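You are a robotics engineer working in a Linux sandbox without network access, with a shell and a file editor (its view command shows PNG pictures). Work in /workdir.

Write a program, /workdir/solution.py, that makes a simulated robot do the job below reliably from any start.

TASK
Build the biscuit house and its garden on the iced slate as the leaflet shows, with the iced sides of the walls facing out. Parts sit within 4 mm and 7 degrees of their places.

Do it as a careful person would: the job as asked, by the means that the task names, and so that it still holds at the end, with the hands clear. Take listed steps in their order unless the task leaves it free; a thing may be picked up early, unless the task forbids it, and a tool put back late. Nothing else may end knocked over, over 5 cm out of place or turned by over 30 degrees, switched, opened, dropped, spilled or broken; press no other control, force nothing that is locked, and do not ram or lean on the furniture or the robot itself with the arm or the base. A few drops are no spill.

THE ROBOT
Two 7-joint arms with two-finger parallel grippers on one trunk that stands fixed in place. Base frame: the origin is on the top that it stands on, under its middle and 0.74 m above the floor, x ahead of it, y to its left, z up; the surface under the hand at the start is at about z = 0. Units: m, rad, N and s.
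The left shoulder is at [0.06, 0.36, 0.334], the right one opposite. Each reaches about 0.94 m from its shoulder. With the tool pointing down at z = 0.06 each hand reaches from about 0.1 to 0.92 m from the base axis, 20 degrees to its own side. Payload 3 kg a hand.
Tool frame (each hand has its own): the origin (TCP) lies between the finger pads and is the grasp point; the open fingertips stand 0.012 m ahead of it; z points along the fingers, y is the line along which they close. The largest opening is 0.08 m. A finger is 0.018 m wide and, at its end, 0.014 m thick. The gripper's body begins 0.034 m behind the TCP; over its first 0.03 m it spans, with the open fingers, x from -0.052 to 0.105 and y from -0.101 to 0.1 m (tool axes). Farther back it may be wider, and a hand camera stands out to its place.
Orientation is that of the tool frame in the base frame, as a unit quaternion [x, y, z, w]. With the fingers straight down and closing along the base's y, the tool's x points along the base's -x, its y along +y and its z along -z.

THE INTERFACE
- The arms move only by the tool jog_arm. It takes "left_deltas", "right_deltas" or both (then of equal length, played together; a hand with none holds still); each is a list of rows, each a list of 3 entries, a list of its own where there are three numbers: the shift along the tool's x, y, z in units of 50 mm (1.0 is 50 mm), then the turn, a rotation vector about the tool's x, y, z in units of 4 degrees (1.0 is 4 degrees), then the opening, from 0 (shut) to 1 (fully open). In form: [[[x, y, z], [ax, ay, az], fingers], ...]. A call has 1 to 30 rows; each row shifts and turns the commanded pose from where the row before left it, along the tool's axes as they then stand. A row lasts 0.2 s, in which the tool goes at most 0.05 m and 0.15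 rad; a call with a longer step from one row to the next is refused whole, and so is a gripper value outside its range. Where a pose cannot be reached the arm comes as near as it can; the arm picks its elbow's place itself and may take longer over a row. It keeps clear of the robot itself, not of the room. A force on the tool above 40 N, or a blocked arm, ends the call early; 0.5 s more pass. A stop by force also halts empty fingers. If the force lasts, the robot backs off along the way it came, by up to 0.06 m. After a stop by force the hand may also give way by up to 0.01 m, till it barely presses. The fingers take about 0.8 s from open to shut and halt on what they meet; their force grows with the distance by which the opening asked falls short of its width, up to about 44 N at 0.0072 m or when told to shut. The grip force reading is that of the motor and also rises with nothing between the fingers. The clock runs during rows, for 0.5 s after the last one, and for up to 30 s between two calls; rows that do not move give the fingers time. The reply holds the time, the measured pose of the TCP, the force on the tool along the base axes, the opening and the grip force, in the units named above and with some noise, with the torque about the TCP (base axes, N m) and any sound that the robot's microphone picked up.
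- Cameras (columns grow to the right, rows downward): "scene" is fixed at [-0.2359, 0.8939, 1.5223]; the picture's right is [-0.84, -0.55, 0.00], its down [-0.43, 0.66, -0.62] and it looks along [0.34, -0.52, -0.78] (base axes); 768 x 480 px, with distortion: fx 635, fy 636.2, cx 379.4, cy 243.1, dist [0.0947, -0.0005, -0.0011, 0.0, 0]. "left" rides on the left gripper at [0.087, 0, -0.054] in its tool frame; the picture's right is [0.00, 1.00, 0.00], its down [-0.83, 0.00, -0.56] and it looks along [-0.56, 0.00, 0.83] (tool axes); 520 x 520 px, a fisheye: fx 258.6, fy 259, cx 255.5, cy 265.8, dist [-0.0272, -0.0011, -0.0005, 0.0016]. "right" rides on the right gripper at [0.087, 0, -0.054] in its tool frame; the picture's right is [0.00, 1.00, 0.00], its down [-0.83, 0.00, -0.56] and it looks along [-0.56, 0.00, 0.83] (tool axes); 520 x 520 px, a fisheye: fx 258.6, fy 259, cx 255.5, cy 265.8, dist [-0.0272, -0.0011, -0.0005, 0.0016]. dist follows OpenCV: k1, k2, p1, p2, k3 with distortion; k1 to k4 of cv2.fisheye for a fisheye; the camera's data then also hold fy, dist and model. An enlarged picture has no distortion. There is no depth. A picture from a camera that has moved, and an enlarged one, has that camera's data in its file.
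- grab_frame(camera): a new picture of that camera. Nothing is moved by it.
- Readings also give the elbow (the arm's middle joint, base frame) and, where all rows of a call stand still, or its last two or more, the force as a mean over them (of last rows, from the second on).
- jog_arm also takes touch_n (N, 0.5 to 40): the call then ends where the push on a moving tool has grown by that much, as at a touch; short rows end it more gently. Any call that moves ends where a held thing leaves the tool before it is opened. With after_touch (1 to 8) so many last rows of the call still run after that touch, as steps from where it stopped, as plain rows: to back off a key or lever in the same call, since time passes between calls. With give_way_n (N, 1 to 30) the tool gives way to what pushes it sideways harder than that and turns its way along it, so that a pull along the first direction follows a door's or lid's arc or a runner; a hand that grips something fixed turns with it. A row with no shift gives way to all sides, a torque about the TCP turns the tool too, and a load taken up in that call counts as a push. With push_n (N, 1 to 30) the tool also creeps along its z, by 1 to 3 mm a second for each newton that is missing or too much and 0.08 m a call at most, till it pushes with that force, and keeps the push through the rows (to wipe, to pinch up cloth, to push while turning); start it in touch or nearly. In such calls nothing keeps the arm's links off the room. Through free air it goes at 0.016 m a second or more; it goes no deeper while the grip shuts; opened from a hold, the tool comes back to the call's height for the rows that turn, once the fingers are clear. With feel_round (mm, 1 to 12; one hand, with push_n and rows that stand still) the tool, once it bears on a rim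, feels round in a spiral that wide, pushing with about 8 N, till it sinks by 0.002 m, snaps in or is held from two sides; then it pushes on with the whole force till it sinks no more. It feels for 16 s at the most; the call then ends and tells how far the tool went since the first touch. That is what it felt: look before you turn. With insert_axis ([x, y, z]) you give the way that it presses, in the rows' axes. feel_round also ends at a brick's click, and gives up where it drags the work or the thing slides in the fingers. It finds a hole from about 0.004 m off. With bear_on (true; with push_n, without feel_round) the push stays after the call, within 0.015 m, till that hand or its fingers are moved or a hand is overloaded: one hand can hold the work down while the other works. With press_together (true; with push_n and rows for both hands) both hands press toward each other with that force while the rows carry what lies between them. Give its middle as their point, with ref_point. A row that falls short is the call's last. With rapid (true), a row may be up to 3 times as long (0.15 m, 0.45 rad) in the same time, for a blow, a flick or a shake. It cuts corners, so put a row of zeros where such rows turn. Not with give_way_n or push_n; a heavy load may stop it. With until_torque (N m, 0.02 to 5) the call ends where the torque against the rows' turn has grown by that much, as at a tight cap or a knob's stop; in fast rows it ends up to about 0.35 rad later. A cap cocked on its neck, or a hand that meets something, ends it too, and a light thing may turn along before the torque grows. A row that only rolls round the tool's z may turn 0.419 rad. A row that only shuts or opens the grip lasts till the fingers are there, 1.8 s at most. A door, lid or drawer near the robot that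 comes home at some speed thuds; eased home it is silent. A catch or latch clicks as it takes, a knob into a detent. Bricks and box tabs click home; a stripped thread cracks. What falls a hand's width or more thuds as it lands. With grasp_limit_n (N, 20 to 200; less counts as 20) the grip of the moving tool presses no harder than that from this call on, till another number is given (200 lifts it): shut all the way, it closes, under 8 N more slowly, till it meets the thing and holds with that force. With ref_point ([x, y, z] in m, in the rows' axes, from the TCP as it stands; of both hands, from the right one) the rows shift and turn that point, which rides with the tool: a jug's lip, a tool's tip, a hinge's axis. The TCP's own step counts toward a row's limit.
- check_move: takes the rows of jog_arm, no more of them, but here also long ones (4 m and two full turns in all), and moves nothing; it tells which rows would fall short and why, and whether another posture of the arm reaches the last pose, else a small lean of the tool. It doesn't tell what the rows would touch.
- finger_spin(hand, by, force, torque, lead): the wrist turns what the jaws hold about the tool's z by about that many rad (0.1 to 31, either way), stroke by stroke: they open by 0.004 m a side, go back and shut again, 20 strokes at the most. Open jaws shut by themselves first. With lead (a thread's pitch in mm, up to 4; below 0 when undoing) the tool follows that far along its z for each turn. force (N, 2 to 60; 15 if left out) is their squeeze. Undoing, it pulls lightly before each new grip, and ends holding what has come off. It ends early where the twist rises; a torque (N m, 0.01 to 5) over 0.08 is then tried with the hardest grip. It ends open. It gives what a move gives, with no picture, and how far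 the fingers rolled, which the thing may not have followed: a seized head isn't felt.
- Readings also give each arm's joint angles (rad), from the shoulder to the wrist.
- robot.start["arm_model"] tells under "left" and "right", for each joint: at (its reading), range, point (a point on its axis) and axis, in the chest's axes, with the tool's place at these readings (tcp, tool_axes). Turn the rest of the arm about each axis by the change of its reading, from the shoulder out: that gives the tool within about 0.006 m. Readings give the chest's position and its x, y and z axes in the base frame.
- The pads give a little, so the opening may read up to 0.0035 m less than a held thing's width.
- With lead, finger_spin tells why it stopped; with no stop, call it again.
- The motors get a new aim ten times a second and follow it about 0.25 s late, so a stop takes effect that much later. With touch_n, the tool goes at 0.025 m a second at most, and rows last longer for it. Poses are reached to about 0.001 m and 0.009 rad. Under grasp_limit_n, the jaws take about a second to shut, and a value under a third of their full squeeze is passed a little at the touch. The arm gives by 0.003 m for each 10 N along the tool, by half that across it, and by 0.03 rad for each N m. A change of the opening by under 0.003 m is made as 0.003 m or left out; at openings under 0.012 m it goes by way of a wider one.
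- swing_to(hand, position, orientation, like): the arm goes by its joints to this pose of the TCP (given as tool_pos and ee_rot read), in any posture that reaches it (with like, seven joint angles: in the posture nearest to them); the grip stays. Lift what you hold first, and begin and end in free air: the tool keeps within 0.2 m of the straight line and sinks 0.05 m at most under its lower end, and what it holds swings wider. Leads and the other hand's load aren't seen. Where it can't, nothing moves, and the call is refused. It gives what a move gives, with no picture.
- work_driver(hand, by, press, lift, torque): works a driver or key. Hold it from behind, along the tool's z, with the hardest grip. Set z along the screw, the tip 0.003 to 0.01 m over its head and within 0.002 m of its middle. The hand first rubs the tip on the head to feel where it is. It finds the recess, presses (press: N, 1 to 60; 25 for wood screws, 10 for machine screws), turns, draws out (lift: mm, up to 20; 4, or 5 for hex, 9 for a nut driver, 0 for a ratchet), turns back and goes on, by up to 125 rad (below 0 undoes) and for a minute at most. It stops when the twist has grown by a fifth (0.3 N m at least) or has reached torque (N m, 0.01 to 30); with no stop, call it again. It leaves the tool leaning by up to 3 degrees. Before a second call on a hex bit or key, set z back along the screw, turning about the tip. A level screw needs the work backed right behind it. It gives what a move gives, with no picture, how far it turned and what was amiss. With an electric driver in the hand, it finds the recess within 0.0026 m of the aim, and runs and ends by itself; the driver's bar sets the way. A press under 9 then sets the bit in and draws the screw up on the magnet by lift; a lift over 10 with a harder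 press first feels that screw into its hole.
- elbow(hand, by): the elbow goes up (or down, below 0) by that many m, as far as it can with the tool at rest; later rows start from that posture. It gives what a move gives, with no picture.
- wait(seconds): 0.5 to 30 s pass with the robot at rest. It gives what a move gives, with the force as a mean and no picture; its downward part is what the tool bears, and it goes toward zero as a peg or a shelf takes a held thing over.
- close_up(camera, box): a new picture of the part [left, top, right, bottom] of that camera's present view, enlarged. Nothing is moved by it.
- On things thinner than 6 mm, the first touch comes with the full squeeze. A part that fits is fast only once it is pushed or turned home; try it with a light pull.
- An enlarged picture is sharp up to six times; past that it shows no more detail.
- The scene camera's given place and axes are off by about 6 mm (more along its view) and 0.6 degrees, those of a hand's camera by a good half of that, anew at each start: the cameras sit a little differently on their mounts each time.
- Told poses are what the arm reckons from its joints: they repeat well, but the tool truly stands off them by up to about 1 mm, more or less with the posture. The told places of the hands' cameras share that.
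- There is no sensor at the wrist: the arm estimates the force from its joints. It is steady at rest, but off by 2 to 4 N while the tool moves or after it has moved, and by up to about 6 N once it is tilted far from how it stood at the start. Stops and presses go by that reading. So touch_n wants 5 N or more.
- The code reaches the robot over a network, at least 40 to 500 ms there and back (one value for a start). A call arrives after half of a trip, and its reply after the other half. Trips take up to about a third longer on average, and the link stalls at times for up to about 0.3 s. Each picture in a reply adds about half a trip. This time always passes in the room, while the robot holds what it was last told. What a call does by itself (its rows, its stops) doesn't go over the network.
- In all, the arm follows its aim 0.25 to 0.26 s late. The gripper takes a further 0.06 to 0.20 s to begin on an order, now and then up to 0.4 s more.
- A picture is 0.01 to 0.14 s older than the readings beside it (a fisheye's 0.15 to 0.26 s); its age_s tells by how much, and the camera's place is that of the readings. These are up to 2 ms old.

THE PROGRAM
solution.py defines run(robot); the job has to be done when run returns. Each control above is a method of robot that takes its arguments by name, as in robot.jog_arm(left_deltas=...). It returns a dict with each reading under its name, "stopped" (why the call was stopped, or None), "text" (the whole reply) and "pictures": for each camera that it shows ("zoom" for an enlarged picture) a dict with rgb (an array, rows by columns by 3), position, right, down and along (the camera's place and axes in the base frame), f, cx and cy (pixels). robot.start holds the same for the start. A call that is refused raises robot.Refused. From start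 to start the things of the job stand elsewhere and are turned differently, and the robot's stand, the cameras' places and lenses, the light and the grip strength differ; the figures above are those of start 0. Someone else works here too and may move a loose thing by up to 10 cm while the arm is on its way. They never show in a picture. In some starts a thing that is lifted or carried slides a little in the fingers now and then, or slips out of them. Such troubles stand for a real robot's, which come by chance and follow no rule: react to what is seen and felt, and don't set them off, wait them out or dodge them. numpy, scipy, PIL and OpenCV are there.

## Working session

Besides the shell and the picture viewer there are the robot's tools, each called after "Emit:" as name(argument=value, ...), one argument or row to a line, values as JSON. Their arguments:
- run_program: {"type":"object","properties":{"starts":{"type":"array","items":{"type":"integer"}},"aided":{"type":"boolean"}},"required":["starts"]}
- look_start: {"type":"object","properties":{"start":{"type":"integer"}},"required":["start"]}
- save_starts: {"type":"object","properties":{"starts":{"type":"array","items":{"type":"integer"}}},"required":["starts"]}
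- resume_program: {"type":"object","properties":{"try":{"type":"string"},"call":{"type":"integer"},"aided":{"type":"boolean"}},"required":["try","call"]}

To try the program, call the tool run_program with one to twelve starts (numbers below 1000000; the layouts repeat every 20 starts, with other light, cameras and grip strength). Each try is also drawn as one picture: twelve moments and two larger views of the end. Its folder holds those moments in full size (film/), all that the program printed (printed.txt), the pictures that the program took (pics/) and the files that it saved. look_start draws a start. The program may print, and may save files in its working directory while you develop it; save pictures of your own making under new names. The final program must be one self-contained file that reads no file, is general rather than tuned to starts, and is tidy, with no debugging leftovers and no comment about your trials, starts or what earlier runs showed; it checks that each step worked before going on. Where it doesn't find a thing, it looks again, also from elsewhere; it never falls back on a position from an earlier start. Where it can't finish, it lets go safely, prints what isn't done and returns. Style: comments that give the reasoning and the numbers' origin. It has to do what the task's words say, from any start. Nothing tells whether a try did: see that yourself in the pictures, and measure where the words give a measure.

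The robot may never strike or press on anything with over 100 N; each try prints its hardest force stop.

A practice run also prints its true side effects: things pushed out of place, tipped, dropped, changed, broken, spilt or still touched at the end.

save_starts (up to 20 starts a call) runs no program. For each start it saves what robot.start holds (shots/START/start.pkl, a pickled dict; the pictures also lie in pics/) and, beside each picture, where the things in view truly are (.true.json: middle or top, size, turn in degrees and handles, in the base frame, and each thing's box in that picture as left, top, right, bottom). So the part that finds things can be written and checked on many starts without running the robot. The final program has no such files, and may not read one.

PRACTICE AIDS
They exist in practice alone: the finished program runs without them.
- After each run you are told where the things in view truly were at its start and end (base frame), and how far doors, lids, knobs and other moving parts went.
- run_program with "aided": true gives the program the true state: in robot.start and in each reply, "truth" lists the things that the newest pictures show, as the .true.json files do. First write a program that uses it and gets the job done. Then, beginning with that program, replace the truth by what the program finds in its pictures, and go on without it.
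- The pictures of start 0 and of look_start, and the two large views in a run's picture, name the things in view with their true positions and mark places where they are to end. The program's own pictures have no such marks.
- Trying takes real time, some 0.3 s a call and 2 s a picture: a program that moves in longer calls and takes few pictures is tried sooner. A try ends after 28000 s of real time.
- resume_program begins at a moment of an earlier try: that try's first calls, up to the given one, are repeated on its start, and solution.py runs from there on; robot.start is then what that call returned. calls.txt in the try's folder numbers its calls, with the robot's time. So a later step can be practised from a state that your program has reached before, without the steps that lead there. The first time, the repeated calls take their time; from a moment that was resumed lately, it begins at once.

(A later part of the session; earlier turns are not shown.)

```bash
cd /workdir && cat src/j_looking.py
```

```text
# ---------------------------------------------------------------- looking

SLATE_CORNERS = lattice([-SLATE_HALF[0], SLATE_HALF[0]], [-SLATE_HALF[1], SLATE_HALF[1]], [0, ICING_TOP])
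# The directions from which the left hand surveys its half of the bench; the right one mirrors them:
# target x and y, heading and pitch in degrees, distance.
OVERVIEW = (0.33, 0.0, -30, 78, 0.42)
BENCH_VIEWS = [(0.42, 0.27, 0, 58, 0.34), (0.36, 0.30, 90, 68, 0.36), (0.28, 0.40, -175, 72, 0.36),
               (0.38, 0.38, -80, 72, 0.36)]
GOOD_FIT, POOR_FIT = 0.33, 0.2      # see quality()
# What to expect of the slate in a view, given another one: each posture has its own error.
BETWEEN_POSTURES = [0.002, 0.002, 0.001, radians(0.15), radians(0.15), radians(0.3)]
# The pads fix a part along the line on which they close; it may slide and swivel between them.
IN_THE_FINGERS = [0.003, 0.001, 0.002, 0.02, 0.1, 0.04]


def alike(kind):
    """Until their icing has been looked at, the two gables are alike."""
    return DOOR_GABLE if kind is WINDOW_GABLE else kind


def slate_rims(slate):
    """The piped rims of grooves and sockets, which hide the foot of a part."""
    return SLATE_SOLIDS.at(slate).only(slice(1, None))


def fit_held(kind, pose, pads, own, watched, slate, solids, looseness=1.0):
    """Fits a held part and the slate together, in the holding hand's view and the other one's.
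    `slate` is as the other hand sees it. Gives the poses of both as the holding arm reckons, and
    how well the views agree with the part's."""
    spreads = np.array(BETWEEN_POSTURES + IN_THE_FINGERS)
    if kind in STARS:
        spreads[11] = 0.15
    elif kind.colours == "biscuit":     # gripped by its faces, it lies flat on the pads
        spreads[[9, 11]] = 0.004
    spreads[6:] *= looseness
    in_pads, hiding = inv(pads) @ pose, solids + slate_rims(slate)

    def poses(numbers):
        S, P = slate @ nudge(numbers[:6]), pads @ nudge(numbers[6:]) @ in_pads
        return S, P, slate @ inv(S) @ P

    def match(numbers, reach):
        S, P, seen = poses(numbers)
        return [match_slate(own, S, reach, solids + kind.solids.at(P)), match_part(kind, P, own, reach, hiding),
                match_part(kind, seen, watched, reach, hiding)]

    offset = inv(slate) @ fit_slate(own, slate, solids + kind.solids.at(pose))[0]
    numbers = np.r_[offset[:3, 3], rotvec_of(offset), np.zeros(6)]
    numbers[6:] = best_guess(match(numbers, 0.007)[1:], lambda six: poses(np.r_[numbers[:6], six])[1:], spreads[6:])
    for reach in (0.002, 0.0013, 0.001):
        matches = match(numbers, reach)
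        numbers = solve(lambda u: np.concatenate([softened(m.misses(T)) for m, T in zip(matches, poses(u))]),
                        spreads, numbers)
    S, P, seen = poses(numbers)
    note("  held", [(len(m.points), float(round(agreement([m], T), 2))) for m, T in zip(matches, (S, P, seen))],
         (numbers * np.array([1000] * 3 + [57.3] * 3 + [1000] * 3 + [57.3] * 3)).round(1).tolist())
    return S, P, (agreement(matches[1:2], P) + agreement(matches[2:], seen)) / 2


class Lookout:
    """Takes the pictures that tell where things are, and keeps the scene up to date."""

    def __init__(self, arms, pilot):
        self.arms, self.pilot, self.scene = arms, pilot, pilot.scene
        self.is_watched = False

    def aim(self, arm, target, heading, pitch, distance):
        """Brings the camera to see the target from about this direction (in degrees)."""
        choices = [(abs(turned) / 60 + steeper / 12 + 12 * farther,
                    viewpoint(arm, target, radians(heading + turned), radians(pitch + steeper), distance + farther))
                   for turned in (0, 15, -15, 30, -30, 60, -60) for steeper in (0, 8, 16) for farther in (0, 0.05)]
        arm.open_wide()
        if not self.pilot.go_to_one_of(arm, choices):
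            return False
        arm.rest()
        return True

    def overview(self, arm):
        x, y, heading, pitch, distance = OVERVIEW
        if not self.aim(arm, np.array([x, y, 0]), heading * arm.side, pitch, distance):
            raise Trouble("the %s hand can't get over the bench" % arm.hand)
        return arm.snap()

    def bench_views(self, arm, turned=0):
        views = []
        for x, y, heading, pitch, distance in BENCH_VIEWS:
            target = np.array([x, y * arm.side, 0])
            if self.aim(arm, target, (heading + turned) * arm.side, pitch, distance):
                views += [arm.snap(), arm.snap(disc(target, 0.17))]
        return views

    def calibrate(self, arm):
        """Calibrates the arm's camera on the slate; gives its views of the bench. Where the
        close views don't agree, the slate was moved in between, and it starts anew."""
        for _ in range(3):
            wide = self.overview(arm)
            slate = spot_slate(wide)
            close = [arm.snap(disc(slate[:3, 3], 0.15)) for heading in (-130, -40, 50)
                     if self.aim(arm, slate[:3, 3], heading * arm.side, 76, 0.33)]
            views = [wide] + self.bench_views(arm)
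            slate = calibrate(arm.eye, close + views[:1] + views[1::2], slate)
            agreed = [agreement([match_slate(view, slate, 0.0015, Solids())], slate) for view in close]
            note("calibrated", arm.hand, np.round(agreed, 2), slate[:3, 3].round(4), round(math.degrees(yaw_of(slate)), 2))
            if len(agreed) > 1 and min(agreed) > 0.4:
                arm.eye.white, self.scene.slate = white_of(close, slate), slate
                return views
        raise Trouble("the slate was not found")

    def free_arms(self):
        return [arm for arm in self.arms if not arm.load]

    def survey(self, places, views=None):
        """Finds the boards and the parts for these places anew: where they were before, anywhere
        on the bench, fallen into their places, and at last in pictures from other sides."""
        scene = self.scene
        views = views or [view for arm in self.free_arms() for view in self.bench_views(arm)]
        scene.read_bench(views)
        before = [part for part in scene.parts if not part.place]
        scene.parts = [part for part in scene.parts if part.place]
        missing, found = [alike(place.kind) for place in places], []

        def look(least, candidates=None):
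            for part in scene.find(missing, candidates or scene.likely_stances(missing, views), views, least):
                missing.remove(part.kind)
                found.append(part)

        if before:
            look(GOOD_FIT, [(alike(part.kind), [slightly_turned(part.kind, part.pose)]) for part in before])
        look(GOOD_FIT)
        look(0.8 * GOOD_FIT)
        if missing:
            views = views + [view for arm in self.free_arms() for view in self.bench_views(arm, 45)]
            look(0.8 * GOOD_FIT)
            look(POOR_FIT, [(alike(p.kind), [slightly_turned(p.kind, scene.slate @ p.pose)]) for p in places[:3]])
            look(POOR_FIT)
        redness = {part: self.face_out(part, views) for part in found if part.kind in (DOOR_GABLE, WALL)}
        gables = sorted((part for part in redness if part.kind is DOOR_GABLE), key=redness.get)
        wanted = [place.kind for place in places]
        if WINDOW_GABLE in wanted and gables and (DOOR_GABLE not in wanted or redness[gables[0]] < 0.05):
            gables[0].kind = WINDOW_GABLE

    def face_out(self, part, views):
        """Turns a biscuit's frame so that the icing is on its -y side; gives the share of red there."""
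        solids = self.scene.part_solids(part)
        shares = decoration(part, views, solids)
        for side in (1, -1):
            arm = max(self.free_arms(), key=lambda arm: arm.side * part.middle[1])
            if np.ptp(shares.sum(1)) < 0.04 and self.aim(arm, part.middle, math.degrees(yaw_of(part.pose)) + 90 * side,
                                                         50, 0.26):
                views = views + [arm.snap(disc(part.middle, 0.08))]
                shares = decoration(part, views, solids)
        note("icing", part.kind.name, shares.round(2).tolist())
        if shares[1].sum() > shares[0].sum():
            part.pose = part.pose @ turn(pi * Z)
        return shares[:, 1].max()

    def confirm(self, arm, part):
        """Measures a part from just above its grasp; tells whether it is still there."""
        kind = part.kind
        view = arm.snap(apply(part.pose, kind.mesh.points))
        solids = self.scene.part_solids(part) + kind.rack.at(part.pose)
        pose = search(kind, slightly_turned(kind, part.pose), lattice(steps(0.004, 0.002), steps(0.004, 0.002), [0]),
                      [view], solids)[1]
        tilt = 0.02 if part.is_upright else 0.1
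        pose, agreed = refine(kind, pose, [view], [0.002, 0.002, 0.0005, tilt, tilt, 0.1], solids)
        rating = quality(kind, pose, agreed, [view], solids)
        note(" confirm", kind.name, round(rating, 2), round(agreed, 2), show(inv(part.pose) @ pose))
        keep("confirm", kind, pose, [view], solids)
        if rating > POOR_FIT:
            self.scene.lay(part, pose)
        return rating > POOR_FIT

    def post_watcher(self, arm, goal, postures):
        """Brings the other hand's camera to where it sees a part at its goal, and the slate,
        from another side than the holding hand's camera does."""
        watcher, target = arm.other, goal.middle
        tool = arm.kinematics.forward(postures[-1])[0][0]
        own_sight = unit(target - (tool @ arm.eye.mount)[:3, 3])
        hiding = self.scene.part_solids() + arm.bodies(postures[-1]) + MAST
        skin = apply(goal.pose, goal.kind.skin)
        rim = apply(self.scene.slate, slate_edges(Z)[0][::8])
        choices = []
        for heading, pitch, distance in itertools.product(around(18), (22, 30, 40, 52), (0.32, 0.40, 0.50, 0.62)):
            pose = viewpoint(watcher, target, heading, radians(pitch), distance)
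            camera = (pose @ watcher.eye.mount)[:3, 3]
            across = norm(np.cross(own_sight, unit(target - camera)))
            seen = (1 - hiding.hide(camera, skin).mean()) * (1 - hiding.hide(camera, rim).mean())
            cramped = 10 * max(0, 0.2 - pose[0, 3])         # beside the mast
            choices.append((5 * (1 - seen * across) + 3 * distance + abs(pitch - 30) / 100 + cramped, pose))
        watcher.open_wide()
        self.is_watched = self.pilot.go_to_one_of(watcher, choices, union(arm.bodies(joints) for joints in postures))
        note(" watcher", self.is_watched, show(inv(shift(*target)) @ shift(*watcher.pose[:3, 3])))
        watcher.rest()

    def both_views(self, arm, part):
        """The hand's own view and the watcher's, with the slate as the watcher sees it. Where the
        other hand has found no place to watch from, the own camera stands in for it."""
        scene, watcher = self.scene, arm.other if self.is_watched else arm
        watched = watcher.snap(np.r_[apply(scene.slate, SLATE_CORNERS), apply(part.pose, part.kind.skin)])
        slate, agreed = fit_slate(watched, scene.slate, scene.part_solids(part) + part.solids)
        note("  slate", round(agreed, 2), show(inv(scene.slate) @ slate))
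        if agreed < 0.35:
            keep("lost", part.kind, scene.slate, [watched], scene.part_solids(part) + part.solids)
            raise Trouble("the slate is not where it was")
        return arm.snap(), watched, slate

    def gauge(self, arm, is_known=True):
        """Measures where the part sits in the fingers, and where the slate is as this arm reckons.
        Gives both views, brought into line with that. Near its place much of the part is hidden,
        so a grasp that is known already gives way only to a fit that is clearly better."""
        part, kind = arm.load, arm.load.kind
        part.pose, pads = arm.pose @ inv(arm.grasp), arm.pose @ shift(z=PAD_MIDDLE)
        own, watched, seen_slate = self.both_views(arm, part)
        solids = self.scene.part_solids()

        def fit(guess, looseness, best=(None, None, -1)):
            new = fit_held(kind, guess, pads, own, watched, seen_slate, solids, looseness)
            return new if new[2] > best[2] + 0.07 else best

        best = fit(part.pose, 0.25 if is_known else 1)
        if is_known and best[2] < 0.85:
            best = fit(part.pose, 1, best)
        if best[2] < 0.65:
            # It may have slid, swivelled between the pads or, as a star, turned round its axis.
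            poses = [pads @ turn(radians(a) * Y) @ inv(pads) @ part.pose @ turn(radians(b) * Z)
                     for a in range(-30, 31, 6) for b in ((-15, 0, 15, 30) if kind in STARS else (0,))]
            shifts = lattice(steps(0.009, 0.003), [0], np.arange(-0.006, 0.016, 0.003)) @ pads[:3, :3].T
            best = fit(search(kind, poses, shifts, [own, watched], solids + slate_rims(seen_slate))[1], 1, best)
        slate, pose, agreed = best
        watched.told = slate @ inv(seen_slate) @ watched.told
        keep("gauge", kind, pose, [own, watched], solids + slate_rims(slate))
        self.scene.set_slate(slate)
        if agreed > 0.3:
            part.pose, arm.grasp = pose, inv(pose) @ arm.pose
        return [own, watched]

    def remeasure(self, part, place, views):
        """Fits a part at its place; tells whether it is there. Much of it is hidden there, so the fit
        starts from what the place allows: in a slot, a part can only lean."""
        kind, solids = part.kind, self.scene.part_solids(part) + slate_rims(self.scene.slate)
        seat = min((self.scene.slate @ place.pose @ turn(angle * Z) for angle in kind.turns),
                   key=lambda pose: apart(pose, part.pose)[1])
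        spreads = [0.001, 0.0005, 0.0007, 0.04, 0.02, 0.01] if place.is_slot else [0.0015, 0.0015, 0.001, 0.02, 0.02, 0.08]
        pose, agreed = refine(kind, seat, views, spreads, solids, frame=seat @ shift(z=0.005))
        if agreed < 0.8:
            loose = refine(kind, part.pose, views, [0.005] * 3 + [0.1, 0.1, 0.25], solids)
            note("  loose", round(agreed, 2), round(loose[1], 2), show(inv(seat) @ loose[0]))
            pose, agreed = loose if loose[1] > agreed + 0.15 else (pose, agreed)
        note(" remeasure", kind.name, round(agreed, 2), show(inv(seat) @ pose))
        keep("remeasure%d" % (1000 * place.pose[0, 3]), kind, pose, views, solids)
        if agreed > 0.4:
            part.pose = pose
        return agreed > 0.4

    def inspect(self, arm, part, place):
        """Measures a part that this hand has just let go of; tells whether it is there."""
        own, watched, slate = self.both_views(arm, part)
        watched.told = self.scene.slate @ inv(slate) @ watched.told
        return self.remeasure(part, place, [own, watched])

    def slate_views(self):
        """Close views of the slate from several sides, all brought into line with its pose in the
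        scene. If they don't show it where it was, it is looked for from above."""
        scene, arms = self.scene, self.free_arms()
        for _ in range(3):
            fits, corners = [], apply(scene.slate, np.r_[SLATE_CORNERS, SLATE_CORNERS * [0.8, 0.8, 8]])
            for arm, heading in itertools.product(arms, (-130, -40, 30)[:4 - len(arms)]):
                if self.aim(arm, apply(scene.slate, 0.04 * Z), heading * arm.side, 52, 0.33):
                    view = arm.snap(corners)
                    fits.append((view, *fit_slate(view, scene.slate, scene.part_solids())))
            note(" slate views", [round(fit[2], 2) for fit in fits])
            fits = [fit for fit in fits if fit[2] > 0.5]
            if len(fits) > 1:
                scene.set_slate(planar(*np.mean([fit[1][:2, 3] for fit in fits], 0), 0, yaw_of(fits[0][1])))
                for view, slate, _ in fits:
                    view.told = scene.slate @ inv(slate) @ view.told
                return [fit[0] for fit in fits]
            view = self.overview(arms[0])
            scene.set_slate(spot_slate(view))
            scene.set_slate(fit_slate(view, scene.slate, scene.part_solids())[0])
        raise Trouble("the slate was not found")
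```

```bash
cd /workdir && cat src/k_building.py; cat dev/hooks.py dev/mk.sh
```

```text
# ---------------------------------------------------------------- building

TOLERANCE = 0.0032, radians(5.5)    # the task's 4 mm and 7 degrees, less what measuring may be off by
SEATED = 0.003, radians(4)          # a part is let go only this near the end of its way
MENDABLE = 0.008, radians(31)       # a part this near its place is set right without lifting it out
# After a jam the aim is varied by about half the play of a groove, along the slate's axes.
RETRIES = [(0, 0), (0, 0), (0.0007, 0.0007), (-0.0007, -0.0007)]
SPARE_MOVES = 24    # for staging, mending and mishaps; more than a good run ever needs


def deviation(kind, pose, goal):
    """How far a part's middle is from where it should be, and by what angle it is turned from that."""
    length = norm(apply(pose, kind.middle) - apply(goal, kind.middle))
    if kind.is_round:
        return length, math.acos(min(1.0, pose[:3, 2] @ goal[:3, 2]))
    return length, min(apart(pose, goal @ turn(angle * Z))[1] for angle in kind.turns)


class Builder:
    def __init__(self, robot):
        by_hand = {}
        for hand in HANDS:
            by_hand[hand] = Arm(hand, robot, by_hand)
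        self.arms = list(by_hand.values())
        self.scene = Scene(self.arms)
        self.pilot = Pilot(self.scene)
        self.lookout = Lookout(self.arms, self.pilot)
        self.steps = leaflet()
        self.places = [place for step in self.steps for place in step]
        self.mishaps = Trouble, robot.Refused
        self.taken_from = None      # the plan by which the part in a hand was taken, and the tool's pose then

    def open_places(self):
        return [place for place in self.places if not place.part]

    def holder(self):
        return next((arm for arm in self.arms if arm.load), None)

    def prepare(self):
        self.lookout.survey(self.places, [view for arm in self.arms for view in self.lookout.calibrate(arm)])

    def build(self):
        """Fills the places in their order. After a mishap it looks at everything again."""
        in_doubt = False
        for _ in range(len(self.places) + SPARE_MOVES):
            try:
                if in_doubt:
                    self.review()
                    if self.open_places() and not self.holder():
                        self.lookout.survey(self.open_places())
                    in_doubt = False
                if not self.open_places():
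                    return
                step = next(step for step in self.steps if self.open_places()[0] in step)
                self.fill(self.open_places()[0])
                if len(step) > 1 and all(place.part for place in step):
                    in_doubt = not self.review()
            except self.mishaps as mishap:
                print("Looking again: %s." % mishap)
                note("TROUBLE", mishap)
                in_doubt = True

    def errors(self, part, place):
        return deviation(part.kind, part.pose, self.scene.slate @ place.pose)

    def plan(self, part, way, failures=()):
        return plan_move(self.pilot, self.arms, part, [self.scene.slate @ pose for pose in way], failures)

    def fill(self, place):
        """Makes one move towards filling this place."""
        holder = self.holder()
        parts = [holder.load] if holder else [part for part in self.scene.parts if not part.place]
        parts = [part for part in parts if part.kind is place.kind]
        if holder and (not parts or len(place.failures) % 2 == 0):
            return self.set_down(*self.taken_from)      # a second failure calls for a new grasp
        if not parts:
            raise Trouble("no %s was found" % place.kind.name)
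        for part in parts:
            if not holder and is_within(self.errors(part, place), MENDABLE):
                return self.mend(part, place)
        plans = [(plan, part) for part in parts if (plan := self.plan(part, place.way, place.failures))]
        if not plans:
            return self.set_down(*self.taken_from) if holder else self.stage(parts[0], place)
        plan, part = min(plans, key=lambda choice: choice[0].cost)
        note("PLAN", part.kind.name, plan.arm.hand, round(plan.cost, 2), show(plan.grasp))
        if holder or self.grip(plan, part):
            place.failures.append((plan.arm, plan.grasp))       # it counts as one until it has worked
            self.carry(plan)
            self.put(plan, place, place.way)
            place.failures.pop()

    def mend(self, part, place):
        """Takes a part that sits a little off, lifts it by 2 mm and sets it right."""
        way = [raised(place.pose, 0.002)] * 2 + [place.pose]
        plan = None if is_within(self.errors(part, place), TOLERANCE) else self.plan(part, way)
        note("MEND", part.kind.name, np.round(self.errors(part, place), 4), plan and (plan.arm.hand, round(plan.cost, 2), show(plan.grasp)))
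        place.mendings += 1 if plan else 2
        if not plan:
            self.judge(part, place)
        elif self.grip(plan, part):
            self.put(plan, place, way)

    def stage(self, part, place):
        """Moves a part that no one grasp can bring to its place to a free spot from which one can."""
        scene, kind, start = self.scene, part.kind, part.pose
        lowest = apply(start, kind.mesh.points)[:, 2].min()
        stances = [np.eye(4)] + [turn(a * Z) @ shift(*-start[:3, 3]) @ raised(start, start[2, 3] - lowest)
                                 for a in around(6) if kind.is_round and not part.is_upright]
        for spot, stance in itertools.product(scene.free_spots(part)[:4], stances):
            stop = shift(*spot) @ stance
            plan = self.plan(part, [inv(scene.slate) @ raised(stop, height) for height in (0.015, 0.006, 0.001)])
            scene.lay(part, stop)
            leads_on, part.pose = plan and self.plan(part, place.way), start
            if leads_on:
                note("STAGE", kind.name, plan.arm.hand, round(plan.cost, 2), spot, show(plan.grasp))
                if self.grip(plan, part):
                    self.lift(plan.arm)
                    self.set_down(plan.putting, plan.arm.kinematics.forward(plan.putting[-1])[0][0])
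                return
        raise Trouble("no grasp suits the %s" % kind.name)

    def grip(self, plan, part):
        """Closes the fingers on the part. Gives False if it lies so differently that the plan is void."""
        arm, planned, name = plan.arm, part.pose, part.kind.name
        if not self.pilot.visit(arm, plan.taking):
            raise Trouble("the way to the %s is blocked" % name)
        arm.opening = min(plan.width + 2 * FINGER_ROOM, MAX_GAP)
        arm.move(backed_off(part.pose @ plan.grasp, APPROACH))
        if not self.lookout.confirm(arm, part):
            raise Trouble("the %s is no longer where it was seen" % name)
        tool = part.pose @ plan.grasp
        if not is_within(apart(tool, planned @ plan.grasp), (0.006, radians(6))) \
                or np.isinf(crowding([tool], arm.opening - 0.002, self.scene.solids(without=part), part.solids)):
            return False
        arm.move(backed_off(tool, 0.025))
        arm.settle(backed_off(tool, 0.025), 0.0007)
        if not arm.move(tool, pace=SLOW, guard=GUARD) and apart(arm.pose, tool)[0] > 0.002:
            arm.move(backed_off(arm.pose, APPROACH))
            raise Trouble("the hand met something on its way to the %s" % name)
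        arm.set_fingers(0)
        note(" grip", round(arm.gap, 4), plan.width, show(inv(tool) @ arm.pose))
        if not 0.8 * plan.width - 0.003 < arm.gap < plan.width + 0.004:
            gap = arm.gap
            self.let_go(arm, plan.width + 2 * FINGER_ROOM)
            raise Trouble("the fingers closed to %.0f mm on the %s" % (1000 * gap, name))
        arm.load, arm.grasp, arm.held_gap = part, inv(part.pose) @ arm.pose, arm.gap
        self.taken_from = plan.taking, raised(arm.pose, 0.001)
        self.scene.parts.remove(part)
        return True

    def lift(self, arm):
        """Draws the part slowly out of its rack, and takes it up to the top of the hand's way down."""
        top = arm.kinematics.forward(self.taken_from[0][0])[0][0]
        if arm.pose[2, 3] < top[2, 3] - 0.025:
            arm.move(raised(arm.pose, 0.02), pace=SLOW)
            arm.move(raised(arm.pose, top[2, 3] - arm.pose[2, 3]))

    def carry(self, plan):
        self.lift(plan.arm)
        if not self.pilot.visit(plan.arm, plan.putting):
            raise Trouble("the way to the slate is blocked")

    def let_go(self, arm, opening):
        arm.load = None
        arm.set_fingers(max(opening, 0.016))
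        arm.move(backed_off(arm.pose, 0.025), pace=SLOW)
        arm.move(backed_off(arm.pose, APPROACH - 0.025))

    def set_down(self, postures, tool):
        """Sets the part in the hand down on the bench, or back into its rack, at this pose of the tool."""
        arm = self.holder()
        part = arm.load
        note("SET DOWN", part.kind.name)
        if not self.pilot.visit(arm, postures):
            raise Trouble("the way to the bench is blocked")
        arm.move(raised(tool, 0.025))
        arm.settle(raised(tool, 0.025))
        if not arm.move(tool, pace=CREEP, guard=GUARD) and not part.kind.is_loose:
            arm.feel_in()
        self.scene.lay(part, arm.pose @ inv(arm.grasp))
        self.scene.parts.append(part)
        self.let_go(arm, arm.gap + 2 * RELEASE_ROOM + 0.002)

    def put(self, plan, place, way):
        """Lowers the part in the hand along this way, lets it go at its end and looks at it there."""
        arm, part, scene = plan.arm, plan.arm.load, self.scene
        kind = part.kind
        planned = arm.kinematics.forward(plan.putting[-1])[0][0]

        def tool_at(pose):
            return min((scene.slate @ pose @ turn(angle * Z) @ arm.grasp for angle in kind.turns),
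                       key=lambda tool: apart(tool, planned)[1])

        def is_at(pose, limits):
            return is_within(apart(arm.pose, tool_at(pose)), limits)

        self.lookout.post_watcher(arm, Part(kind, scene.slate @ place.pose), np.r_[[arm.joints], plan.putting])
        self.lookout.gauge(arm, is_known=False)
        *upper, hover, mouth, end = way
        if not is_within(apart(tool_at(end), planned), (0.012, radians(10))):
            raise Trouble("the %s has shifted in the fingers" % kind.name)
        if arm.pose[2, 3] > tool_at(way[0])[2, 3] + 0.02:
            arm.move(backed_off(tool_at(way[0]), 0.015))
        for pose in upper:
            arm.move(tool_at(pose), pace=SLOW, guard=GUARD)
        for offset in RETRIES:
            for _ in range(3):
                arm.move(tool_at(hover), pace=SLOW, guard=GUARD)
                views = self.lookout.gauge(arm)
                if is_at(hover, (0.002, radians(2))):
                    break
            aim = shift(*offset) @ self.stick_offset(place, views)
            arm.move(tool_at(aim @ mouth), pace=SLOW, guard=GUARD)
            arm.settle(tool_at(aim @ mouth))
            entered = aim @ blend(mouth, end, min(1, 0.010 / apart(mouth, end)[0]))
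            arm.move(tool_at(entered), tool_at(end), pace=CREEP, guard=GUARD)
            if place.is_slot and arm.pose[2, 3] > tool_at(end)[2, 3] + 0.003:
                arm.feel_in()
            self.lookout.gauge(arm)
            note(" seated", kind.name, show(inv(tool_at(end) @ inv(arm.grasp)) @ part.pose))
            if is_within(deviation(kind, part.pose, scene.slate @ end), SEATED):
                break
            arm.move(raised(arm.pose, mouth[2, 3] - (inv(scene.slate) @ part.pose)[2, 3]), pace=SLOW)
        else:
            raise Trouble("the %s does not go into its place" % kind.name)
        if not place.is_slot and not is_at(end, (0.001, radians(1.5))):
            arm.move(tool_at(end), pace=CREEP, guard=GUARD)
        part.pose = scene.slate @ place.pose @ inv(end) @ inv(scene.slate) @ arm.pose @ inv(arm.grasp)
        scene.parts.append(part)
        self.let_go(arm, arm.gap + 2 * RELEASE_ROOM + 0.002)
        if not self.lookout.inspect(arm, part, place):
            raise Trouble("the %s did not stay in its place" % kind.name)
        self.judge(part, place)

    def stick_offset(self, place, views):
        """For a part of the tree: how far the stick's top leans off the socket, in the slate's frame."""
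        stick = self.scene.trunk()
        if not (stick and place.is_in_tree):
            return np.eye(4)
        solids = self.scene.part_solids(stick) + self.holder().load.solids + SLATE_SOLIDS.at(self.scene.slate)
        upright = self.scene.slate @ shift(*SOCKET, SEAT)
        pose, agreed = refine(STICK, upright, views, [0.0003, 0.0003, 0.0003, 0.03, 0.03, 1e-6], solids,
                              frame=upright @ shift(z=0.006))
        keep("stick", STICK, pose, views, solids)
        top = apply(inv(upright) @ pose, (STICK_TOP - SEAT) * Z)
        note(" stick", round(agreed, 2), (1000 * top).round(1))
        return shift(*top[:2])

    def judge(self, part, place):
        """Counts a part as built if it sits well, or if it sits near and mending has been tried enough."""
        errors = self.errors(part, place)
        is_built = is_within(errors, MENDABLE if place.mendings > 1 else TOLERANCE)
        note(" JUDGE", part.kind.name, show(inv(self.scene.slate @ place.pose) @ part.pose), np.round(errors, 4), is_built)
        place.part, part.place = (part, place) if is_built else (None, None)

    def review(self):
        """Measures all that is built from several sides, and opens the places again where it is amiss;
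        tells whether all of it was found. Walls under a roof and the lower parts of the tree can't be
        seen, but they can't have been moved either."""
        if self.holder():
            self.pilot.go(self.holder(), PARKING[0])
        views = self.lookout.slate_views()
        built, all_found = [place for place in self.places if place.part], True
        for i, place in enumerate(built):
            if any(p.is_in_tree and place.is_in_tree or (p.kind, place.kind) == (ROOF, WALL) for p in built[i + 1:]):
                continue
            if self.lookout.remeasure(place.part, place, views):
                self.judge(place.part, place)
            else:
                self.scene.parts.remove(place.part)
                place.part, all_found = None, False
        return all_found

    def finish(self):
        """Lets go of what is still held, takes the hands away and tells what is amiss."""
        try:
            if self.holder():
                self.set_down(*self.taken_from)
            for arm in self.arms:
                self.pilot.go(arm, PARKING[0])
        except self.mishaps as mishap:
            print("While clearing away: %s." % mishap)
        for place in self.places:
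            if not place.part:
                print("Not done: the %s is not in its place." % place.kind.name)
            elif not is_within(errors := self.errors(place.part, place), TOLERANCE):
                print("In doubt: the %s seems %.1f mm and %.0f degrees off."
                      % (place.kind.name, 1000 * errors[0], math.degrees(errors[1])))


def run(robot):
    builder = Builder(robot)
    try:
        builder.prepare()
        builder.build()
    except builder.mishaps as mishap:
        print("Stopped: %s." % mishap)
    builder.finish()


# ---- development hooks
import pickle,time,traceback,os
np.set_printoptions(precision=4,suppress=True,linewidth=200)
LOG=open('log.txt','w');CALLS=[0];T0=time.time();CLOCK=[0]
os.makedirs('k',exist_ok=True)
TROUBLES=[0]
def note(*w):
    TROUBLES[0]+=w[0]=='TROUBLE'
    print('%4d'%CALLS[0],*w,file=LOG,flush=True)
def show(T): return '['+' '.join('%.1f'%v for v in np.r_[T[:3,3]*1000,np.degrees(rotvec_of(T))])+']'
def freeze(v): return {k:x for k,x in v.__dict__.items() if k not in('open_pixels','colour_odds')}|{'lens':v.lens.__dict__,'eye':{k:x for k,x in v.eye.__dict__.items() if k!='lens'},'robot_bodies':v.robot_bodies.__dict__,'rgb':cv2.imencode('.png',v.rgb)[1]}
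def keep(tag,kind,pose,views,solids):
    pickle.dump((tag,kind.name,pose,[freeze(v) for v in views],solids.__dict__),open('k/%04d_%s_%s.pkl'%(CALLS[0],tag,kind.name.replace(' ','')),'wb'))
TRACE=open('trace.txt','w')
USUAL=('clock','left_','right_','chest','stops so far','left joints allow','right joints allow')
CAP=[3600];MAXT=[5]
class Cap(BaseException): pass
_call=Arm.call
def call(self,control,**a):
    CALLS[0]+=1
    if time.time()-T0>CAP[0] or TROUBLES[0]>MAXT[0]: raise Cap()
    try: r=_call(self,control,**a)
    except Trouble:
        note('SLIP at',control,self.hand,show(self.pose),'other',show(self.other.pose),'clock',CLOCK[0]);raise
    CLOCK[0]=r.get('clock',CLOCK[0])
    odd=[l for l in r['text'].splitlines() if not l.startswith(USUAL)]
    print(CALLS[0],CLOCK[0],round(time.time()-T0),control,self.hand,show(self.pose),self.joints,a.get('like') and np.array(a['like']),self.gap,r.get(self.hand+'_ft_force'),odd if control not in('close_up','grab_frame') else '',file=TRACE,flush=True)
    if control not in('close_up','grab_frame','check_move') and odd: note('   !!',control,self.hand,' | '.join(odd)[:330],'F',r.get(self.hand+'_ft_force'),'gap',self.gap)
    return r
Arm.call=call
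_read=Scene.read_bench
def read_bench(self,views):
    keep('survey',WALL,self.slate,views,self.part_solids());_read(self,views)
Scene.read_bench=read_bench
def all_places(b): return b.places
def dump_state(b):
    s=b.scene;P=all_places(b)
    pickle.dump(dict(eyes=[(a.eye.correction,a.eye.white) for a in b.arms],slate=s.slate,boards=s.boards,racks=s.racks.__dict__,room=s.room.__dict__,area=s.area,joints=[a.joints for a in b.arms],
        parts=[(p.kind.name,p.pose,P.index(p.place) if p.place in P else None) for p in s.parts],done=[p.part is not None for p in P]),open('k/%04d_state.pkl'%CALLS[0],'wb'))
def load_state(b,f):
    d=pickle.load(open(f,'rb'));s=b.scene;P=all_places(b);K={p.kind.name:p.kind for p in P}
    for a,e in zip(b.arms,d['eyes']):a.eye.correction,a.eye.white=e
    s.slate,s.boards,s.area=d['slate'],d['boards'],d['area'];s.racks=Solids();s.racks.__dict__.update(d['racks']);s.room=Solids();s.room.__dict__.update(d['room'])
    s.parts=[]
    for p,x in zip(P,d['done']):p.part=x or None
    for n,T,i in d['parts']:
        p=Part(K[n],T);s.parts.append(p)
        if i is not None:p.place=P[i];P[i].part=p
    return d
_fill=Builder.fill
def fill(self,place):
    dump_state(self);note('== FILL',place.kind.name,'clock',CLOCK[0],'real',round(time.time()-T0));return _fill(self,place)
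Builder.fill=fill
def layout(robot):
    return min(range(20),key=lambda n:norm(np.subtract(pickle.load(open('/workdir/shots/%d/start.pkl'%n,'rb'))['left_tool_pos'],robot.start['left_tool_pos'])))
_run=run
def run(robot):
    note('cwd',os.getcwd(),'layout',int(os.getcwd().split('start')[-1].split('_')[0])%20)
    try:_run(robot)
    except Cap: note('CAP');print('dev cap')
    except Exception: note(traceback.format_exc());print(traceback.format_exc()[-600:])
    note('END real',round(time.time()-T0),'cpu',round(time.process_time()))
cd /workdir && cat src/*.py dev/hooks.py $1 > solution.py && python -c "import ast;ast.parse(open('solution.py').read())" && python -m pyflakes solution.py 2>/dev/null | grep -v redefinition | head
```

```bash
cd /workdir && cat dev/lib.py dev/lg.py dev/t20.py dev/ed.py; ls runs | tail -12
```

```text
import glob,pickle,json,os,sys,time,types
import numpy as np
np.set_printoptions(precision=4,suppress=True,linewidth=170)
for _f in sorted(glob.glob('/workdir/src/*.py')): exec(compile(open(_f).read(),_f,'exec'),globals())
def start_of(n): return pickle.load(open(f'/workdir/shots/{n%20}/start.pkl','rb'))
def truth(n):
    al={}
    for f in glob.glob(f'/workdir/shots/{n%20}/pics/*.true.json'):
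        for x in json.load(open(f))['things']: al[(x['name'],tuple(x['centre']))]=x
    return list(al.values())
def thaw(d,eye):
    v=View.__new__(View);v.__dict__.update(d);l=Lens.__new__(Lens);l.__dict__.update(d['lens']);v.lens=l
    b=Solids();b.__dict__.update(d['robot_bodies']);v.robot_bodies=b;v.eye=eye;return v
def load_survey(d):
    eyes={};out=[]
    for h,t,v in pickle.load(open(d+'/views.pkl','rb')):
        if h not in eyes:
            e=Eye.__new__(Eye);e.mount=inv(v['tool'])@v['told'];e.correction=np.eye(4);e.white=np.ones(3,np.float32);eyes[h]=e
        w=thaw(v,eyes[h]);w.lens.centre=w.lens.centre+(0 if w.lens.bend is None else np.array(FISHEYE_OFFSET));w.tag=t;w.hand=h;out.append(w)
    return out,eyes
SURVEYS=sorted(glob.glob('/workdir/runs/009_start*')+glob.glob('/workdir/runs/010_start*'))
def num(d): return int(d.split('start')[-1].split('_')[0].split('/')[0])
def save(ims,cols=None,f='/workdir/pics/m.png'):
    ims=[np.uint8(np.clip(i,0,255)) for i in ims];ims=[np.dstack([i]*3) if i.ndim==2 else i for i in ims]
    cols=cols or len(ims);h=max(i.shape[0] for i in ims);w=max(i.shape[1] for i in ims)
    m=np.zeros((h*((len(ims)+cols-1)//cols),w*cols,3),np.uint8)
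    for k,i in enumerate(ims):m[k//cols*h:k//cols*h+i.shape[0],k%cols*w:k%cols*w+i.shape[1]]=i
    cv2.imwrite(f,m[...,::-1])
def six(T): return np.r_[T[:3,3]*1000,np.degrees(rotvec_of(T))].round(2)
KINDS={'door gable':DOOR_GABLE,'round window gable':WINDOW_GABLE,'biscuit wall':WALL,'biscuit roof':ROOF,'wafer roll':ROLL,'chocolate stick':STICK,'large star biscuit':STARS[0],'medium star biscuit':STARS[1],'small star biscuit':STARS[2],'tiny star biscuit':STARS[3],'meringue tip':TIP,'sugar snowman':SNOWMAN,'biscuit fence':FENCE}
def true_parts(n):
    out=[]
    for x in truth(n):
        if x['name'] in KINDS:
            k=KINDS[x['name']];y=radians(x['yaw']+(90 if k is ROLL else 0));z=x['centre'][2]-x['size'][2]/2
            out.append((k,planar(*x['centre'][:2],z,y),x))
    return out
def calibrated(d):
    f=d+'/cal.pkl';vs,eyes=load_survey(d)
    if not os.path.exists(f):
        r={}
        for h in HANDS:
            mine=[v for v in vs if v.hand==h]
            s=calibrate(eyes[h],[v for v in mine if v.tag in('mid','calz','b0','b1','b3')],spot_slate(mine[0]));r[h]=(eyes[h].correction,s)
        pickle.dump(r,open(f,'wb'))
    r=pickle.load(open(f,'rb'))
    for h in HANDS:
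        eyes[h].correction=r[h][0];g=np.array([(x,y,ICING_TOP) for x in np.arange(.03,.06,.004) for y in np.arange(-.03,.08,.004)])
        eyes[h].white=white_of([v for v in vs if v.hand==h and v.tag=='calz'],r[h][1])
    return vs,eyes,r['left'][1]
def mask(v,k,T):
    m=np.zeros(v.rgb.shape[:2],np.uint8)
    for f in k.mesh.faces: cv2.fillPoly(m,[np.int32(v.project(apply(T,f))*8)],1,shift=3)
    return m

PAL={'biscuit':(200,80,0),'wafer':(255,255,0),'chocolate':(120,0,200),'green':(0,220,0),'meringue':(0,255,255),'sugar':(255,255,255),'red':(255,0,0),'board':(110,110,110),'table':(60,60,60)}
def classes(v): return sum(v.likeness(k)[...,None]*np.float32(c) for k,c in PAL.items())

def overlay(v,k,T,size=260,solids=Solids(),rad=None):
    c=v.project(apply(T,k.middle));r=(rad or k.radius*1.25)/v.pixel_size(apply(T,k.middle));sc=size/(2*r)
    M=np.float32([[sc,0,size/2-sc*c[0]],[0,sc,size/2-sc*c[1]]]);im=cv2.warpAffine(v.rgb,M,(size,size),flags=cv2.INTER_CUBIC)
    m=match_part(k,T,v,.001,solids);P=outline(k,T,v)[0]
    for p in v.project(apply(T,P)): cv2.circle(im,tuple(np.int32((M@np.r_[p,1])*8).tolist()),6,(0,0,255),-1,shift=3)
    for p,e in zip((m.pixels+m.peaks[:,None]*m.normals)[m.found],m.misses(T)): cv2.circle(im,tuple(np.int32((M@np.r_[p,1])*8).tolist()),6,(0,255,0) if abs(e)<2.5 else (255,0,0),-1,shift=3)
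    return im[::-1,::-1].copy()

class FakeRobot:
    def __init__(s,n): s.start=start_of(n)
def true_scene(n):
    T={x['name']:x for x in truth(n)};sc=Scene([])
    g=T['door gable'];s=T['chocolate stick'];sl=T['iced slate']
    G=planar(*g['centre'][:2],0,radians(g['yaw']+90));S=planar(*s['centre'][:2],0,radians(s['yaw']+90))
    sc.boards=[G@shift(-.036,-.052),S@shift(-.1,.095)];sc.slate=planar(*sl['centre'][:2],0,radians(sl['yaw']))
    sc.room=furniture(max(b[0,3] for b in sc.boards)+.14,-.58 if g['centre'][1]<.33 else -.53 if n==15 else -.48)+box(1.2,1.2,(-.1,0))
    for k,P,x in true_parts(n):
        if k is ROOF:P[2,3]=.018
        if k is TIP and x['tilt']>45:P=shift(*x['centre'])@turn(-1.02*Z)@ALONG_X@shift(*-k.middle)
        sc.parts.append(Part(k,P));sc.racks+=k.rack.at(P)
    have=[p.kind for p in sc.parts]
    for k,P in((TIP,S@shift(-.09,0,.01)),(SNOWMAN,G@shift(-.135,-.13,.01)),(STARS[3],S@shift(-.18,0,.01))):
        if k not in have and sc.part_solids().distance(P[:3,3]+.005*Z)>.02:sc.parts.append(Part(k,P))
    return sc

ALLK={k.name:k for k in KINDS.values()}
def kept(run,call,tag=''):
    f=sorted(glob.glob('/workdir/runs/%s*/k/%04d_%s*.pkl'%(run,call,tag)))[0]
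    tag,name,pose,vs,sol=pickle.load(open(f,'rb'));out=[]
    for d in vs:
        e=Eye.__new__(Eye);e.__dict__.update(d['eye']);v=thaw(d,e);v.rgb=cv2.imdecode(d['rgb'],1);out.append(v)
    S=Solids();S.__dict__.update(sol);return ALLK[name],pose,out,S
def dots(im,M,px,col,r=6):
    for p in px:
        if abs(p).max()<3000: cv2.circle(im,tuple(np.int32((M@np.r_[p,1])*8).tolist()),r,col,-1,shift=3)
def rect(half,z,mid=(0,0),n=40):
    t=np.linspace(-1,1,n);o=np.ones(n);return np.c_[np.r_[np.c_[t,o],np.c_[t,-o],np.c_[o,t],np.c_[-o,t]]*half+mid,np.full(4*n,z)]
def crop(v,c,rad,size):
    p=v.project(c);r=rad/v.pixel_size(c);sc=size/(2*r);M=np.float32([[sc,0,size/2-sc*p[0]],[0,sc,size/2-sc*p[1]]])
    return cv2.warpAffine(v.rgb,M,(size,size),flags=cv2.INTER_CUBIC),M
def ov(run,call,tag='',size=520,rad=None):
    k,T,vs,S=kept(run,call,tag);return [overlay(v,k,T,size,S,rad) for v in vs]
def ovs(run,call,slate=None,tag='',size=520,rad=None):
    k,T,vs,S=kept(run,call,tag);out=[]
    for v in vs:
        im=overlay(v,k,T,size,S,rad)[::-1,::-1].copy()
        if slate is not None:
            _,M=crop(v,apply(T,k.middle),rad or k.radius*1.25,size)
            m=match_slate(v,slate,.0007,S.only(S.poses[:,2,3]>.03)+k.solids.at(T));P=apply(slate,slate_edges(apply(inv(slate),v.position))[0])
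            dots(im,M,v.project(P),(255,0,255));e=np.abs(m.misses(slate))<2;mp=(m.pixels+m.peaks[:,None]*m.normals)[m.found];dots(im,M,mp[e],(0,255,255));dots(im,M,mp[~e],(255,128,0))
        out.append(im[::-1,::-1])
    return out
def state(run,call=None):
    fs=sorted(glob.glob('/workdir/runs/%s*/k/*_state.pkl'%run));f=fs[-1] if call is None else [x for x in fs if int(x.split('/')[-1][:4])<=call][-1]
    return pickle.load(open(f,'rb'))
class KinRobot:
    class Refused(Exception): pass
    def __init__(s,n): s.start=start_of(n);s.swings=[]
def builder(run,call,n=None):
    d=state(run,call);b=Builder(KinRobot(num(run) if n is None else n));s=b.scene;P=[p for st in b.steps for p in st];K={p.kind.name:p.kind for p in P}
    for a,e,q in zip(b.arms,d['eyes'],d['joints']):a.eye.correction,a.eye.white=e;a.joints=q;a.pose=a.kinematics.forward(q)[0][0]
    s.slate,s.boards,s.area=d['slate'],d['boards'],d['area'];s.racks=Solids();s.racks.__dict__.update(d['racks']);s.room=Solids();s.room.__dict__.update(d['room'])
    for p,x in zip(P,d['done']):p.part=x or None
    for nm,T,i in d['parts']:
        p=Part(K[nm],T);s.parts.append(p)
        if i is not None:p.place=P[i];P[i].part=p
    return b,P
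def swing_stats(a,q0,q1):
    Q=np.linspace(q0,q1,25);t,sp=a.kinematics.forward(Q);o=a.other.bodies()
    skin=COARSE_BODY_SKIN@np.swapaxes(t[:,:3,:3],1,2)+t[:,None,:3,3]
    def c(S): return min(S.distance(skin).min(),(S.distance(sp[:,MOVING_LINKS])-RADII[MOVING_LINKS]).min())
    p=t[:,:3,3];return np.array([c(o),c(MAST),a.kinematics.self_clearance(t,sp).min(),norm(p-np.linspace(p[0],p[-1],25),axis=1).max(),min(p[0,2],p[-1,2])-p[:,2].min(),a.kinematics.slack(q1),np.abs(q1-q0).max()])
import re
def at_call(run,call):
    """Builder with the scene of the last fill and the joints at this call."""
    b,P=builder(run,call);A={a.hand:a for a in b.arms}
    for l in open('/workdir/runs/%s/trace.txt'%run):
        w=l.split()
        if int(w[0])>call:break
        a=A[w[4]];a.joints=np.array(re.findall(r'\[([^\]]*)\]',l)[1].split(),float);a.pose=a.kinematics.forward(a.joints)[0][0]
    return b,P
def parts_of(arm,q,S):
    t,sp=arm.kinematics.forward(q);skin=COARSE_BODY_SKIN@np.swapaxes(t[:,:3,:3],1,2)+t[:,None,:3,3]
    return np.round([S.distance(skin).min(),(S.distance(sp[:,MOVING_LINKS])-RADII[MOVING_LINKS]).min()],3)
import sys,re,glob
f=glob.glob('/workdir/runs/%s_start%s/log.txt'%tuple(sys.argv[1].split(':')))[0]
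a,b=(int(x) for x in sys.argv[2:4]) if len(sys.argv)>3 else (0,99999)
drop=sys.argv[4] if len(sys.argv)>4 else ' fit |  slate |icing|felt|^ *\\d+ stopped'
last=None;n=0
for l in open(f):
    m=re.match(r' *(\d+) ',l)
    if m and not a<=int(m[1])<=b: continue
    if re.search(drop,l): continue
    if '!!' in l:
        l=re.sub(r"(left|right) joints allow a turn about the tool's z of: \[.*?\]( \| )?",'',l)
        if re.search(r'(left|right) +F ',l): continue
        l=re.sub(r'; the commanded pose.*?(?= F |$)','',l).replace('the force on the tool changed by as much as was asked','touch').replace('jog_arm ','')
        l=re.sub(r'stopped in (row \d+) \(\w+ hand\)',r'\1',l)
    l=re.sub(r' +',' ',l.rstrip()).replace(', ',',').replace('-0.0,','0,').replace('0.0,','0,')
    k=l.split(' ',2)[-1] if l.startswith(' ') else l.split(' ',1)[-1]
    if k==last: n+=1;continue
    if n: print('   x%d'%(n+1))
    last=k;n=0;print(l[:230])
exec(open('/workdir/dev/lib.py').read())
def true_builder(n):
    b=Builder(KinRobot(n));t=true_scene(n);t.columns=b.scene.columns;b.scene.__dict__.update(t.__dict__);return b
if __name__=='__main__':
  for n in map(int,sys.argv[1:]):
    b=true_builder(n);sc=b.scene;o=[];t0=time.time()
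    for pl in b.places:
            c=[p for p in sc.parts if p.kind is pl.kind and not p.place]
            if not c:continue
            P,p=min([(b.plan(p,pl.way),p) for p in c],key=lambda q:q[0].cost if q[0] else 99)
            lean=P and np.degrees(np.arctan2(P.grasp[2,0],-P.grasp[2,2]))
            o.append(pl.kind.name[:6]+(' %s %.1f/%.0f'%(P.arm.hand[0],P.cost,lean) if P else ' NONE!!!')) if not P or P.cost>2 else 0
            p.pose=sc.slate@pl.pose;p.place=pl
    print(n,six(sc.slate)[[0,1,5]],round(time.time()-t0),'; '.join(o),flush=True)
def sub(f,a,b):
    f='/workdir/src/'+f;s=open(f).read();assert s.count(a)==1,(f,a[:60],s.count(a));open(f,'w').write(s.replace(a,b))
def between(f,a,b,new):
    f='/workdir/src/'+f;s=open(f).read();i=s.index(a);j=s.index(b,i) if b else len(s);open(f,'w').write(s[:i]+new+s[j:])
014_start10
014_start16
014_start18
014_start2
014_start4
014_start6
015_start10
015_start16
015_start18
015_start2
015_start4
015_start6
```

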